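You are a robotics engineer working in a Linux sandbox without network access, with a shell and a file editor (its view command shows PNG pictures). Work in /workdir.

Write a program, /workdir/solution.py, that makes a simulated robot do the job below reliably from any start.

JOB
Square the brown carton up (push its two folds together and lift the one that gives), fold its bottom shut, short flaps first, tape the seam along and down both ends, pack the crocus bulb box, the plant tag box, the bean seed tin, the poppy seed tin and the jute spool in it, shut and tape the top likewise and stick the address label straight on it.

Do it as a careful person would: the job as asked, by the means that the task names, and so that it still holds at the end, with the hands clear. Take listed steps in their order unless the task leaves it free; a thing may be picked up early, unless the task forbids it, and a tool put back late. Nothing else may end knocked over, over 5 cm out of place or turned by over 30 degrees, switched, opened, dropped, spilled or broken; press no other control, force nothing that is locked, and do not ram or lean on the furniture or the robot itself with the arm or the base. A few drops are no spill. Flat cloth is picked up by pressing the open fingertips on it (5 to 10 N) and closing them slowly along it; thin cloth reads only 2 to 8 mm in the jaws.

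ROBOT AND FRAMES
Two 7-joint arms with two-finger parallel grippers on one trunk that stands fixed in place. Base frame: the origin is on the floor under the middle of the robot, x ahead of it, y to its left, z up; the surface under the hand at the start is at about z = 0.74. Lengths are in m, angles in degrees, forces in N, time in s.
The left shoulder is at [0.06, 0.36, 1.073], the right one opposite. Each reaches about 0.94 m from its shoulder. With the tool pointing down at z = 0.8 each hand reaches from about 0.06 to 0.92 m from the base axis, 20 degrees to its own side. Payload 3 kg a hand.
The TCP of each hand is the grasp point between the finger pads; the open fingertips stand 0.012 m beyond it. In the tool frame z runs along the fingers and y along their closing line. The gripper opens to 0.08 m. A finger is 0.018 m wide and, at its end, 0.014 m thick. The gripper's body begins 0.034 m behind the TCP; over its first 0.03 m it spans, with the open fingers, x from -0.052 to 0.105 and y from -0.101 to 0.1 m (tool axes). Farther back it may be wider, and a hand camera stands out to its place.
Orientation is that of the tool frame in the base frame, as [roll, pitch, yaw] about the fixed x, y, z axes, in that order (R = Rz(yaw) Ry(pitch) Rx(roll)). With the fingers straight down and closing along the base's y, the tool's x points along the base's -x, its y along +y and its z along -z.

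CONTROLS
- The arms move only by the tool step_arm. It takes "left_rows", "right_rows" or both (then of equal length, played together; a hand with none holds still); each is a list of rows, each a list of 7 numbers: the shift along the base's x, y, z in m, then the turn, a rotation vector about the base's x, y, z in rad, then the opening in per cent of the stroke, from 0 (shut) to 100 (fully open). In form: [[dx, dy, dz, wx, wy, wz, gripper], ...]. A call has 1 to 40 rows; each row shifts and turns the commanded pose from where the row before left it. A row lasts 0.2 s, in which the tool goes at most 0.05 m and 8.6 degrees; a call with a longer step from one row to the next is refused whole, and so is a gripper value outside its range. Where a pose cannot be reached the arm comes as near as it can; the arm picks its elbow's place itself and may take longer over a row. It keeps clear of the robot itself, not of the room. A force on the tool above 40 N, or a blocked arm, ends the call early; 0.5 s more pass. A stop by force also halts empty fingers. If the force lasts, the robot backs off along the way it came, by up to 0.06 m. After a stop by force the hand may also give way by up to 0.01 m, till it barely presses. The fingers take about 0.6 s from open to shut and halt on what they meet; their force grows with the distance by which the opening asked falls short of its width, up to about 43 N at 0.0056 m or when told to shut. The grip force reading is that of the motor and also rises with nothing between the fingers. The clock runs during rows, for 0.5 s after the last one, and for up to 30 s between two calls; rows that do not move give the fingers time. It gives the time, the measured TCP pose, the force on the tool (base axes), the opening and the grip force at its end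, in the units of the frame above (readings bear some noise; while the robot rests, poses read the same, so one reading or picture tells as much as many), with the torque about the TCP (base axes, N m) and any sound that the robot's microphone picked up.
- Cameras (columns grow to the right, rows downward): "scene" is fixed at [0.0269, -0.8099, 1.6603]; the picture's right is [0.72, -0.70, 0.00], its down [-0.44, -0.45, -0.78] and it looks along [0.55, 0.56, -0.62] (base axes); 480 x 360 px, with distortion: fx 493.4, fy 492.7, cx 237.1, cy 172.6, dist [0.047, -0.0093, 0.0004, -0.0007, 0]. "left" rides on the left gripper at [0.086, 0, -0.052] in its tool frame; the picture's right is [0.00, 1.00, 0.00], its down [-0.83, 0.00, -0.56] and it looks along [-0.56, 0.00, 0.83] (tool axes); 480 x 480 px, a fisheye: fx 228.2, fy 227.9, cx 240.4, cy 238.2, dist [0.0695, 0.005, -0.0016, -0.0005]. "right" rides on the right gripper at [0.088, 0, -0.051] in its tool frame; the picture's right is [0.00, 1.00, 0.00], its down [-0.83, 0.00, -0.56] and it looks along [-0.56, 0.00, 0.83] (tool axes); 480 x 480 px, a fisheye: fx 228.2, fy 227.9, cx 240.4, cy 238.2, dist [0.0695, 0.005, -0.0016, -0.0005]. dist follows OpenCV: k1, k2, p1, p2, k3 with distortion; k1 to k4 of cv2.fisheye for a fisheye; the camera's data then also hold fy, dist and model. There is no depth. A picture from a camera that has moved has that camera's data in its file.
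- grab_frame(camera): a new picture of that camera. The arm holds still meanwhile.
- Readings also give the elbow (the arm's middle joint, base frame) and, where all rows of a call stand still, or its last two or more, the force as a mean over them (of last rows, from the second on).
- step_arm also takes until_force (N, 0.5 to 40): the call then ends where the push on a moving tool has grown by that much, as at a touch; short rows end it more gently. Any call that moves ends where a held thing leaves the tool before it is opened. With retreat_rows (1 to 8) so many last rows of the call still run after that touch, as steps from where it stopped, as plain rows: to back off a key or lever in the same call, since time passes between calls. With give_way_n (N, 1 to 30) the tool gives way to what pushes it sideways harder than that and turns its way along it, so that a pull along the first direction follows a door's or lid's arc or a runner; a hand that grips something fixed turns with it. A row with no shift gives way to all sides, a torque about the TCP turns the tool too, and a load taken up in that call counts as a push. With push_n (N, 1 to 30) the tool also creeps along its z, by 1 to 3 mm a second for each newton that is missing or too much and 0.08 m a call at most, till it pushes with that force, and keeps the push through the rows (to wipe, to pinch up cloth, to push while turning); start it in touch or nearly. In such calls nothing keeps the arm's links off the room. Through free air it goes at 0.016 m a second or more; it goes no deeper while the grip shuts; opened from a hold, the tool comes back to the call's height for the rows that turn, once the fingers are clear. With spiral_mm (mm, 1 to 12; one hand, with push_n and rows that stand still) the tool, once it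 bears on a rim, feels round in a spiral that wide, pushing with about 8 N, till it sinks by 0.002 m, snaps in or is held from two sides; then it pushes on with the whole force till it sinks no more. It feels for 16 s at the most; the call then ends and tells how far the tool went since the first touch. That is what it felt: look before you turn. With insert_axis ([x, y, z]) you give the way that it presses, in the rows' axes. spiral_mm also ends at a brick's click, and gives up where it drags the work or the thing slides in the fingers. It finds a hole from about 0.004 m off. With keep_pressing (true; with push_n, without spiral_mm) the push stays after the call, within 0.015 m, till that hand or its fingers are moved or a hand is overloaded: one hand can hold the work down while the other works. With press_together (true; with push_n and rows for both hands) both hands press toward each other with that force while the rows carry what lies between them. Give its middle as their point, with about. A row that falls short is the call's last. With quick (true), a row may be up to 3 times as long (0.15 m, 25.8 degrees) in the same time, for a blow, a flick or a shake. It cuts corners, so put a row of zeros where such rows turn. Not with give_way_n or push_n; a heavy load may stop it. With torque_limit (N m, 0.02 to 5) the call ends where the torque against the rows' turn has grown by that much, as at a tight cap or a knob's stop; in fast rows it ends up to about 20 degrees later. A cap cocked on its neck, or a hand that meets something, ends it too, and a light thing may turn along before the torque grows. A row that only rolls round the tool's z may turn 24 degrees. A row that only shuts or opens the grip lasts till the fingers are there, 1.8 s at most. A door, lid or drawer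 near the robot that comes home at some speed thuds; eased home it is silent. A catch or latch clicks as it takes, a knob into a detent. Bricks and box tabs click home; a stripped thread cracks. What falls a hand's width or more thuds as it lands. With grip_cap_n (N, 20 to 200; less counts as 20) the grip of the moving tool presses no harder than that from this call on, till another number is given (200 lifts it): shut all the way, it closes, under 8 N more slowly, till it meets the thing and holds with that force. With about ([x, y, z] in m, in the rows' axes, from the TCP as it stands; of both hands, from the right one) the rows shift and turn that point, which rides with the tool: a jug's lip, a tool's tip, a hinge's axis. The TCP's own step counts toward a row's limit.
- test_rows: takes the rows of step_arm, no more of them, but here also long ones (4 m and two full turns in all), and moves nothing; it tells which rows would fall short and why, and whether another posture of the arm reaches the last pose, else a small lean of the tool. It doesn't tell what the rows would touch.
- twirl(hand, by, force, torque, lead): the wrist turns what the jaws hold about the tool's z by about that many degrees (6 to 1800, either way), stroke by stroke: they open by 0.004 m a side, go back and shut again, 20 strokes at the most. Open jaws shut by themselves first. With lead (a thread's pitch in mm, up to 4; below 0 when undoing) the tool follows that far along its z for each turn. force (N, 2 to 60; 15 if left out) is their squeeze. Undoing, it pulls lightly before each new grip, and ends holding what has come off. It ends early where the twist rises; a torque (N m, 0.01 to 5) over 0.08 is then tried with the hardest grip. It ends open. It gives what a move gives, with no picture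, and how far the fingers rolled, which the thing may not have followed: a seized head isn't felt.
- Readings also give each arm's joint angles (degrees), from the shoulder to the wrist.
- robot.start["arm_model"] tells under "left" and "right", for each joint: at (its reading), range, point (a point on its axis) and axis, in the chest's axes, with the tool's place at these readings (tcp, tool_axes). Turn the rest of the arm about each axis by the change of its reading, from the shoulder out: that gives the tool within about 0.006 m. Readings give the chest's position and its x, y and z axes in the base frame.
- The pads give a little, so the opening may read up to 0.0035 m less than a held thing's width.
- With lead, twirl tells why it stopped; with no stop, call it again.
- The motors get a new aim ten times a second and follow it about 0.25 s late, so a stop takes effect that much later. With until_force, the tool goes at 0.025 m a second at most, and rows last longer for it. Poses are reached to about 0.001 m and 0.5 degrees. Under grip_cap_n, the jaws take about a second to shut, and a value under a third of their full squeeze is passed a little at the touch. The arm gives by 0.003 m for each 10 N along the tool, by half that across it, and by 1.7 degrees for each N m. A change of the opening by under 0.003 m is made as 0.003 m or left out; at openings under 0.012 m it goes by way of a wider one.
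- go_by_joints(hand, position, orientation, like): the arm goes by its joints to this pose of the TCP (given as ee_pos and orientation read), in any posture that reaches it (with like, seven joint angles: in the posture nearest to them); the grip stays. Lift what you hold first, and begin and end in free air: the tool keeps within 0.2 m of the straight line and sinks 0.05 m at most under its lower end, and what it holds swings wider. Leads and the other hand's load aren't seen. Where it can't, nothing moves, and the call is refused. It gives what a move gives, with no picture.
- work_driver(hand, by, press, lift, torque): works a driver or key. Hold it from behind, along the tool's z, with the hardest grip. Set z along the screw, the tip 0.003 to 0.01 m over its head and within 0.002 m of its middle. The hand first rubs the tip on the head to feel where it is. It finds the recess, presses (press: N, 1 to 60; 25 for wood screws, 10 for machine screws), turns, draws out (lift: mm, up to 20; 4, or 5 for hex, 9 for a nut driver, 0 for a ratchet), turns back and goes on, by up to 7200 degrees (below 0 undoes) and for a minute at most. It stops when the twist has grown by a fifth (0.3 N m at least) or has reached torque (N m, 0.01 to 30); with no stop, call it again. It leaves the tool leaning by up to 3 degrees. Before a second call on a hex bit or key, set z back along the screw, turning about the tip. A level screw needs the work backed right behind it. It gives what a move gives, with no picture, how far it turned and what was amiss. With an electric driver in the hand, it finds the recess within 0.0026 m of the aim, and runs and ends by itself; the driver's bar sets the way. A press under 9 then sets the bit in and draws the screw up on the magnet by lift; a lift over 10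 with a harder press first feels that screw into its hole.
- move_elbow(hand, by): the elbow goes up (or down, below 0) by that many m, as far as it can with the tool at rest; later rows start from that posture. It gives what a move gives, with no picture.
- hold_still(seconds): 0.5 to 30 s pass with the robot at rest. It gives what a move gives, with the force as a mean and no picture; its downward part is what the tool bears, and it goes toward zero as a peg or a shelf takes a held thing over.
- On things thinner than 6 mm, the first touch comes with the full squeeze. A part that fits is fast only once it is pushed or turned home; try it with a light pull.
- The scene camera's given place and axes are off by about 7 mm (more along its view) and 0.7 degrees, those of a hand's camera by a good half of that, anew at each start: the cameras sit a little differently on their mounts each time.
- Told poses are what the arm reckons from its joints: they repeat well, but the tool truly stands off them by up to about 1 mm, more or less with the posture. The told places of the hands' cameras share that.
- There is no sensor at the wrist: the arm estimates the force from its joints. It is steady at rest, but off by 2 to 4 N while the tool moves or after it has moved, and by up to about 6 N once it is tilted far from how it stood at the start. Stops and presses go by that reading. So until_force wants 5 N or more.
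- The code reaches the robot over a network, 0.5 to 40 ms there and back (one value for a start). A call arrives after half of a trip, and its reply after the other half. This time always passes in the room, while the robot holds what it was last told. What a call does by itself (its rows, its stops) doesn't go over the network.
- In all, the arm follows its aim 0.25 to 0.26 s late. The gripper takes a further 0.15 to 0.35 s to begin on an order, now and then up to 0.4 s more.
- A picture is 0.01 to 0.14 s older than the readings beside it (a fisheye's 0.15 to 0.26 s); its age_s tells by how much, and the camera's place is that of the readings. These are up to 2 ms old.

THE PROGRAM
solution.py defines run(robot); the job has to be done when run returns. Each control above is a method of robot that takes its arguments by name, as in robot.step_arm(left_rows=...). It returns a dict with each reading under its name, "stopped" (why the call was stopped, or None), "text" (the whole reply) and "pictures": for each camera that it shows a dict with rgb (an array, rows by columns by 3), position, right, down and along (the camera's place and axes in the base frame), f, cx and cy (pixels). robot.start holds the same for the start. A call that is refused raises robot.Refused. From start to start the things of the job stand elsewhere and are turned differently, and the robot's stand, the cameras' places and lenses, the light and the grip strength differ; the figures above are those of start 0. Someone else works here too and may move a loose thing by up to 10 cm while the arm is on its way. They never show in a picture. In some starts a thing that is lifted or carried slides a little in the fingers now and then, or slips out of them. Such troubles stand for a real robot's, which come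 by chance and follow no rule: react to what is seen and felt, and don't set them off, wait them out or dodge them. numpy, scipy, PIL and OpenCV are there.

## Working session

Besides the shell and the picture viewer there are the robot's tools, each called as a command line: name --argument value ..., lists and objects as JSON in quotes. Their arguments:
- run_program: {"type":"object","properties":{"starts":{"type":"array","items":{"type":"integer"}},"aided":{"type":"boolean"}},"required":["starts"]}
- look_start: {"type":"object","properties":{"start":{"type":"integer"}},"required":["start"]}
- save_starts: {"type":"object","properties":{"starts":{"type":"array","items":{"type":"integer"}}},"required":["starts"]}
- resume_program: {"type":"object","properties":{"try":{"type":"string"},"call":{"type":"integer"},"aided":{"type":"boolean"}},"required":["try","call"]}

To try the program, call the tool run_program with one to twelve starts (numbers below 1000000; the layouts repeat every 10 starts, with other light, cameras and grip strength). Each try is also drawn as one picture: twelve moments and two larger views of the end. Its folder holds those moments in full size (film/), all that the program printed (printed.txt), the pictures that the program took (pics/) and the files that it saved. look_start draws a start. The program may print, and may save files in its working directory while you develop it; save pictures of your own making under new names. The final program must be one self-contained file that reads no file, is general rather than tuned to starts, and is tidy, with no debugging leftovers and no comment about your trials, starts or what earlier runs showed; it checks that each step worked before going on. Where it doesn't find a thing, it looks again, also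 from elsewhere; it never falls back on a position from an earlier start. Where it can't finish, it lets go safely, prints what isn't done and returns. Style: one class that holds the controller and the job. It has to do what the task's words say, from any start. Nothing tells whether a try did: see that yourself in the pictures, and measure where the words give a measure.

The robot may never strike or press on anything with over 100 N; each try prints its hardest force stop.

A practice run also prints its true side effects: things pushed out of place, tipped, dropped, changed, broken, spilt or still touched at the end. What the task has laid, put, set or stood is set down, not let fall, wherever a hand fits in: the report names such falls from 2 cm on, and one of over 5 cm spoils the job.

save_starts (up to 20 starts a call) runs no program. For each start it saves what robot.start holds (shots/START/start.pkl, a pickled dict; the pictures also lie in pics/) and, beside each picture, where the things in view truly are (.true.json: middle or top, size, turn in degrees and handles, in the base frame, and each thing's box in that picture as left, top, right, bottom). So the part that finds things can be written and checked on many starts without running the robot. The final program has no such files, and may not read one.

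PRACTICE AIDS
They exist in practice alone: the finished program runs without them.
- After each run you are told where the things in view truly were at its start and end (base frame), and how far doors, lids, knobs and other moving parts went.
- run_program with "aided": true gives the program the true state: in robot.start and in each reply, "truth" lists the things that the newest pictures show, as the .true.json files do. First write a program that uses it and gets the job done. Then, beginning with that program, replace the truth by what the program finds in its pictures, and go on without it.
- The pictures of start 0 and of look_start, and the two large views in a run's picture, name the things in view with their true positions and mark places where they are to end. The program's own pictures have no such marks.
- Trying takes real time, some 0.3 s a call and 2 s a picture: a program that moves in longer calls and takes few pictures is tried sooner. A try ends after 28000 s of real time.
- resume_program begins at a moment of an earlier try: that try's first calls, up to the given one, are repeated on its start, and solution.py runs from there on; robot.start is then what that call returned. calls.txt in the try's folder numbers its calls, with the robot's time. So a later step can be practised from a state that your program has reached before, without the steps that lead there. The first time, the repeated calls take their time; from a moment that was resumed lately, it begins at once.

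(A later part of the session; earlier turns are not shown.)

```bash
cd /workdir && wc -l src/*.py dev/*.py
```

```text
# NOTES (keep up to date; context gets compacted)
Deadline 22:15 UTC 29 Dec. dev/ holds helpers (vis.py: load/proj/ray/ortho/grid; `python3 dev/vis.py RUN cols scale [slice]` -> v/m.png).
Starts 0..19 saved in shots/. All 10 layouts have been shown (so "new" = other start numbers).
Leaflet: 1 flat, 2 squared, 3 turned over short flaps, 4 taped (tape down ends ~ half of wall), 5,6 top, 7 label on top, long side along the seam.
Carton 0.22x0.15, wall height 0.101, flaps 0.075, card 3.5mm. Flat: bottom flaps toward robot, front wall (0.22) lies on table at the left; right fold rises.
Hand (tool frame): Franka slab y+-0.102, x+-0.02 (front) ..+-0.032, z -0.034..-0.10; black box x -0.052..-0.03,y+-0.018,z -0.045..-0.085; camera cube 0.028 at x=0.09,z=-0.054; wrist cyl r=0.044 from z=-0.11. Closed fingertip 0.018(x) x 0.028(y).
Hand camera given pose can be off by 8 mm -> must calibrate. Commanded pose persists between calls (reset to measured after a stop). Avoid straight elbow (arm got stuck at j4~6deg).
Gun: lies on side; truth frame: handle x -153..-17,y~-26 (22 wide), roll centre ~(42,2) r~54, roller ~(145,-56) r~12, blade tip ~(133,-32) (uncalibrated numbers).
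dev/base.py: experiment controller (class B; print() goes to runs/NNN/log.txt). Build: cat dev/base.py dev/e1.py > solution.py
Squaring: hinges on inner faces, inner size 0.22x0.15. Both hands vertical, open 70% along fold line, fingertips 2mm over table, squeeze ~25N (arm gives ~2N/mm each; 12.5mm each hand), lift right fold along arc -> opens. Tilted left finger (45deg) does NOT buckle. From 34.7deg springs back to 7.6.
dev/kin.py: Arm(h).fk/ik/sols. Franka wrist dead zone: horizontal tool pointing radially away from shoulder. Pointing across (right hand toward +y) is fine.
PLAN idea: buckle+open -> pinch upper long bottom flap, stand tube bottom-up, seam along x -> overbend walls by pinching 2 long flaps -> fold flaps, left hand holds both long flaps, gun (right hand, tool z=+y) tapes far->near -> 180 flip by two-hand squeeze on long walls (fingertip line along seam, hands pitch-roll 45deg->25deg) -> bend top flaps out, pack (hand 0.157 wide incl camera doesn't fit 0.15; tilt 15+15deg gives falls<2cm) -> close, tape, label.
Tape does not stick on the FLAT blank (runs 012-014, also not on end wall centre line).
NO time creep seen (run 018; run 017 was propped by finger). Wall springback lying: max 34.7->7.6, 79.6->25.5, 109->46.8. Forces 1-3 N after buckle. Opening to 79 w left tilt 26 works (015), to 109 by lifting left side (016, end state call 38).
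   288 src/a_head.py
   429 src/b_vision.py
   162 src/c_motion.py
    85 src/d_see.py
   774 src/e_job.py
   135 dev/aid.py
    86 dev/base.py
     3 dev/conf.py
     7 dev/data.py
    41 dev/e1.py
    12 dev/ed.py
    19 dev/exp.py
    16 dev/k1.py
    46 dev/kin.py
    24 dev/lay.py
    42 dev/lib.py
    12 dev/mk.py
    28 dev/nv.py
     9 dev/off.py
    12 dev/pk.py
    34 dev/plan.py
    11 dev/seen.py
    26 dev/t1.py
    16 dev/t2.py
    11 dev/t3.py
    13 dev/t4.py
     8 dev/t5.py
    33 dev/t_goods.py
    26 dev/t_handle.py
    30 dev/t_packed.py
    14 dev/tp.py
    65 dev/vis.py
  2517 total
```

```bash
cd /workdir && cat src/a_head.py
```

```text
"""Square up, tape, pack and label a carton with two arms.

Lengths are in metres and angles in degrees. A pose is (position, rotation, opening in per cent);
a stop is a dict from hand to pose. The carton's seam points away from the robot while it is
worked on, so its short flaps are called near and far, and its long flaps left and right.
"""
import contextlib
import itertools
import re
from collections import Counter
from types import SimpleNamespace

import cv2
import numpy as np
from scipy.ndimage import binary_erosion, binary_fill_holes
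from scipy.optimize import least_squares
from scipy.spatial.transform import Rotation

LEFT, RIGHT = "left", "right"
SIDE = {LEFT: 1, RIGHT: -1}
AHEAD, ACROSS, UP = np.eye(3)
DOWN = np.diag([-1.0, 1.0, -1.0])
CUBE = np.array(list(itertools.product((-0.5, 0.5), repeat=3)))

# The robot.
SHOULDER = {LEFT: np.array([0.06, 0.36, 1.073]), RIGHT: np.array([0.06, -0.36, 1.073])}
WRIST_BACK, WRIST_ASIDE, ARM_REACH = 0.207, 0.088, 0.712
LOOKOUTS = [((0.62, 0.06), (0.62, -0.34)), ((0.76, 0.2), (0.76, -0.25)),
            ((0.6, -0.12), (0.72, -0.55)), ((0.7, 0.38), (0.66, 0.0))]       # for left and right hand
PLAIN_POSTURE = {LEFT: [10, 10, 4, 105, 0, 70, 14], RIGHT: [-12, 10, 2, 105, 0, 70, -10]}
TIP, HALF_FINGER, STROKE = 0.012, 0.009, 0.08
BODY = 0.034                                    # from the grasp point back to the gripper's body
HAND_BOXES = [((-0.021, -0.1, -0.05), (0.021, 0.1, -BODY)),
              ((-0.03, -0.102, -0.10), (0.03, 0.102, -0.055)),
              ((-0.052, -0.018, -0.085), (-0.03, 0.018, -0.045)),
              ((0.074, -0.016, -0.07), (0.106, 0.016, -0.038)),
              ((-0.055, -0.055, -0.26), (0.055, 0.055, -0.11))]

# The things.
TABLE = 0.74
LONG, WIDE, WALL, FLAP, CARD = 0.22, 0.15, 0.101, 0.075, 0.0035
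HALF_TUBE = WALL / 2 + FLAP
FLAPS = ("right", "far", "left", "near")
FOLDING_YAW, TAPING_YAW = -39.0, -16.0          # headings at which the arms keep clear of each other
LANE = 0.2                                      # kept free of goods to either side of the carton
LYING, UPRIGHT, ON_END = "lying", "upright", "on end"
GOODS = {"crocus bulb box": (0.070, 0.050, 0.040), "plant tag box": (0.085, 0.036, 0.024),
         "bean seed tin": (0.048, 0.048, 0.031), "poppy seed tin": (0.043, 0.043, 0.028),
         "jute spool": (0.044, 0.044, 0.040)}
LABEL_LONG, LABEL_WIDE, LABEL_HEIGHT = 0.114, 0.076, 0.075
GUN_GRIP_HEIGHT = 0.031
GUN_BUTT, GUN_SEAT, GUN_NOSE = -0.093, 0.004, 0.187     # along the gun, from its handle's front end
ROLLER = np.array([-0.171, -0.0325, 0.002])     # the gun's roller, in the frame of the hand on it


def sind(angle):
    return np.sin(np.radians(angle))


def cosd(angle):
    return np.cos(np.radians(angle))


def unit(vector):
    return np.asarray(vector, float) / np.linalg.norm(vector)


def wrap(angle, period=360):
    return (angle + period / 2) % period - period / 2


def steps(first, last, size):
    """Even steps of at most that size from first (left out) to last."""
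    return np.linspace(first, last, int(np.ceil(abs(last - first) / size + 1e-9)) + 1)[1:]


def about(axis, angle):
    return Rotation.from_rotvec(np.asarray(axis) * np.radians(angle)).as_matrix()


def altered(thing, **changes):
    return SimpleNamespace(**{**vars(thing), **changes})


def axes(thing):
    """The thing's place on the table, its heading, and the direction to the left of that."""
    along = np.array([cosd(thing.yaw), sind(thing.yaw), 0.0])
    return np.array([thing.x, thing.y, TABLE]), along, np.cross(UP, along)


def moved(thing, ahead, aside=0.0):
    foot, along, left = axes(thing)
    x, y, _ = foot + along * ahead + left * aside
    return altered(thing, x=x, y=y)


def apart(first, second):
    return np.hypot(first.x - second.x, first.y - second.y)


def blend(first, last, share):
    """The first thing, moved and bent that share of the way to the last."""
    keys = [key for key in ("x", "y", "yaw", "shear", *FLAPS) if key in vars(first)]
    return altered(first, **{key: (1 - share) * getattr(first, key) + share * getattr(last, key)
                             for key in keys})


def pointing(fingers, camera):
    """The rotation of a hand whose fingers point one way and whose camera stands out another."""
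    z = unit(fingers)
    x = unit(camera - z * (camera @ z))
    return np.column_stack([x, np.cross(z, x), z])


def leaning(toward, lean, camera):
    """The rotation of a hand that points down and leans toward a level direction."""
    return pointing(-UP * cosd(lean) - toward * sind(lean), camera)


def tips_at(point, turn, opening):
    return point - TIP * turn[:, 2], turn, opening


def tips_on(point, normal, turn, opening):
    """The pose in which an edge of the fingertips touches a face at that point."""
    return tips_at(point + normal * HALF_FINGER * abs(turn[:, 0] @ normal), turn, opening)


def shifted(stop, by=0.0, opening=None):
    return {hand: (place + by, turn, jaw if opening is None else opening)
            for hand, (place, turn, jaw) in stop.items()}


def drawn_back(stop, by):
    return {hand: (place - turn[:, 2] * by, turn, jaw) for hand, (place, turn, jaw) in stop.items()}


def lean_and_spin(hand, turn):
    """Splits a rotation into a lean from the vertical and a spin within the wrist's range."""
    axis = np.cross(-UP, turn[:, 2])
    lean = axis / max(np.linalg.norm(axis), 1e-9) * np.arccos(np.clip(-turn[2, 2], -1, 1))
    rest = Rotation.from_rotvec(-lean).as_matrix() @ turn @ DOWN
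    middle = -50 * SIDE[hand]
    return lean, middle + wrap(np.degrees(np.arctan2(rest[1, 0], rest[0, 0])) - middle)


def wrist(hand, place, turn):
    back = place - WRIST_BACK * turn[:, 2]
    inward = SHOULDER[hand] - back
    return back + WRIST_ASIDE * unit(inward - turn[:, 2] * (inward @ turn[:, 2]))


def in_reach(hand, place, turn):
    return (np.linalg.norm(wrist(hand, place, turn) - SHOULDER[hand]) < ARM_REACH
            and -60 <= lean_and_spin(hand, turn)[1] * -SIDE[hand] <= 200)


def block(middle, *edges):
    """The corners of a block with these three edges."""
    return middle + CUBE @ np.array(edges)


def drum(middle, axis, radius):
    """Points on the rims of a cylinder; the axis is as long as the cylinder."""
    first = unit(np.cross(axis, axis[[1, 2, 0]] * (1, 2, 3) + 1e-3))
    angles = np.arange(0, 360, 20)[:, None]
    rim = radius * (first * cosd(angles) + np.cross(unit(axis), first) * sind(angles))
    return middle + np.vstack([rim + axis / 2, rim - axis / 2])


def filled(low, high, spacing=0.012):
    """A grid of points that fills a box."""
    lines = [np.linspace(a, b, int((b - a) / spacing) + 2) for a, b in zip(low, high)]
    return np.stack(np.meshgrid(*lines), -1).reshape(-1, 3)


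def hinges(carton):
    """For each flap, in the tube's own frame: the middle of its wall, its outward normal, and
    the way along the wall."""
    slant = np.array([cosd(carton.shear), sind(carton.shear), 0.0])
    walls = {"left": (slant * WIDE / 2, ACROSS, AHEAD * LONG),
             "far": (AHEAD * LONG / 2, np.cross(slant, UP), slant * WIDE)}
    walls["right"], walls["near"] = ((-middle, -out, way) for middle, out, way in walls.values())
    return {name: (middle + out * CARD / 2, out, way) for name, (middle, out, way) in walls.items()}


def hinge_height(name):
    return WALL / 2 - (CARD if name in ("near", "far") else 0.0)


def flap_axes(out, angle, up=UP):
    """The way along a flap from its hinge, and its outer normal; 0 is upright and 90 is shut."""
    return up * cosd(angle) - out * sind(angle), out * cosd(angle) + up * sind(angle)


def carton_middle(carton):
    """The middle of the walls of an upright carton."""
    return axes(carton)[0] + UP * ((WALL + CARD) / 2 if carton.taped else HALF_TUBE)


def carton_top(carton):
    return carton_middle(carton) + UP * (WALL + CARD) / 2


def flap_hinge(carton, name):
    """The middle of an upper flap's hinge on an upright carton, and its wall's outward normal."""
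    middle, out, _ = hinges(carton)[name]
    turn = about(UP, carton.yaw)
    return carton_middle(carton) + turn @ middle + UP * hinge_height(name), turn @ out


def carton_parts(carton):
    """The corners of the twelve panels."""
    panels = []
    for name, (middle, out, way) in hinges(carton).items():
        panels.append(block(middle, way, UP * WALL, out * CARD))
        for up, angle in ((UP, getattr(carton, name)), (-UP, 90 * carton.taped)):
            along, normal = flap_axes(out, angle, up)
            panels.append(block(middle + up * hinge_height(name) + along * (FLAP + 0.001) / 2,
                                way - unit(way) * 2 * CARD, along * (FLAP + 0.001), normal * CARD))
    tipped = {UPRIGHT: np.eye(3), LYING: about(AHEAD, 90), ON_END: about(ACROSS, -90)}
    panels = np.array(panels) @ (about(UP, carton.yaw) @ tipped[carton.stance]).T
    return list(panels + axes(carton)[0] - UP * panels[::3 if carton.stance != UPRIGHT else 1, :, 2].min())


def good_parts(good):
    foot, along, left = axes(good)
    edges = np.array([along, left, UP]) * np.array(good.size)[:, None]
    middle = foot + edges[2] / 2
    if good.axis is None:
        return [block(middle, *edges)]
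    return [drum(middle, edges[good.axis], good.size[1] / 2)]


def gun_parts(gun):
    """Handle, tape roll and roller arm of the tape gun, whose place is that of the grip on it."""
    foot, along, left = axes(gun)
    middle, left = foot + UP * (GUN_GRIP_HEIGHT - 0.002), -left if gun.flipped else left
    return [block(middle - along * 0.056, along * 0.13, left * 0.022, UP * 0.024),
            drum(middle + along * 0.068 + left * 0.027, UP * 0.051, 0.053),
            block(middle + along * 0.155 - left * 0.015, along * 0.07, left * 0.06, UP * 0.056)]


def feeder_parts(label):
    foot, along, left = axes(label)
    return [block(foot + along * 0.03 + UP * 0.037, along * 0.108, left * 0.12, UP * 0.074),
            block(foot + UP * LABEL_HEIGHT, along * LABEL_LONG, left * LABEL_WIDE, UP * 0.001)]


def relief(parts, margin):
    """A function that counts the points lying under the top of a part or within a margin of it."""
    cell, corner = 0.004, np.array([0.2, -1.0])
    heights = np.full((300, 450), TABLE - 0.0001, np.float32)
    for part in sorted(parts, key=lambda part: part[:, 2].max()):
        outline = np.round((part[:, 1::-1] - corner[::-1]) / cell).astype(np.int32)
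        cv2.fillConvexPoly(heights, cv2.convexHull(outline), float(part[:, 2].max() + 0.004))
    size = 2 * round(margin / cell) + 1
    heights = cv2.dilate(heights, cv2.getStructuringElement(cv2.MORPH_ELLIPSE, (size, size)))

    def hits(points):
        index = np.round((points[:, :2] - corner) / cell).astype(int)
        index = np.clip(index, 0, np.array(heights.shape) - 1)
        return int(np.sum(points[:, 2] < heights[index[:, 0], index[:, 1]]))
    return hits


HAND_POINTS = np.vstack([filled(*box) for box in HAND_BOXES])
BOWL = np.vstack([drum(-UP * 0.058 * cosd(angle), UP * 1e-4, 0.058 * sind(angle))[:18:2]
                  for angle in (10, 35, 60, 90)])


def hand_points(pose):
    place, turn, opening = pose
    gap = opening / 200 * STROKE
    finger = np.vstack([filled((-HALF_FINGER, gap, -0.012), (HALF_FINGER, gap + 0.014, TIP), 0.008),
                        filled((-HALF_FINGER, gap, -BODY), (HALF_FINGER, gap + 0.034, -0.016))])
    return place + np.vstack([HAND_POINTS, finger, finger * (1, -1, 1)]) @ turn.T


def forearm_points(hand, pose):
    """Points under the wrist and the forearm, which bulges to one side."""
    end = wrist(hand, *pose[:2])
    back = unit(SHOULDER[hand] + UP * 0.1 - end)
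    aside = unit(np.cross(pose[1][:, 2], back))
    return np.vstack([end + back * far + aside * wide + BOWL
                      for far in (0, 0.05, 0.1, 0.15, 0.2) for wide in (0, 0.035, 0.07)])
```

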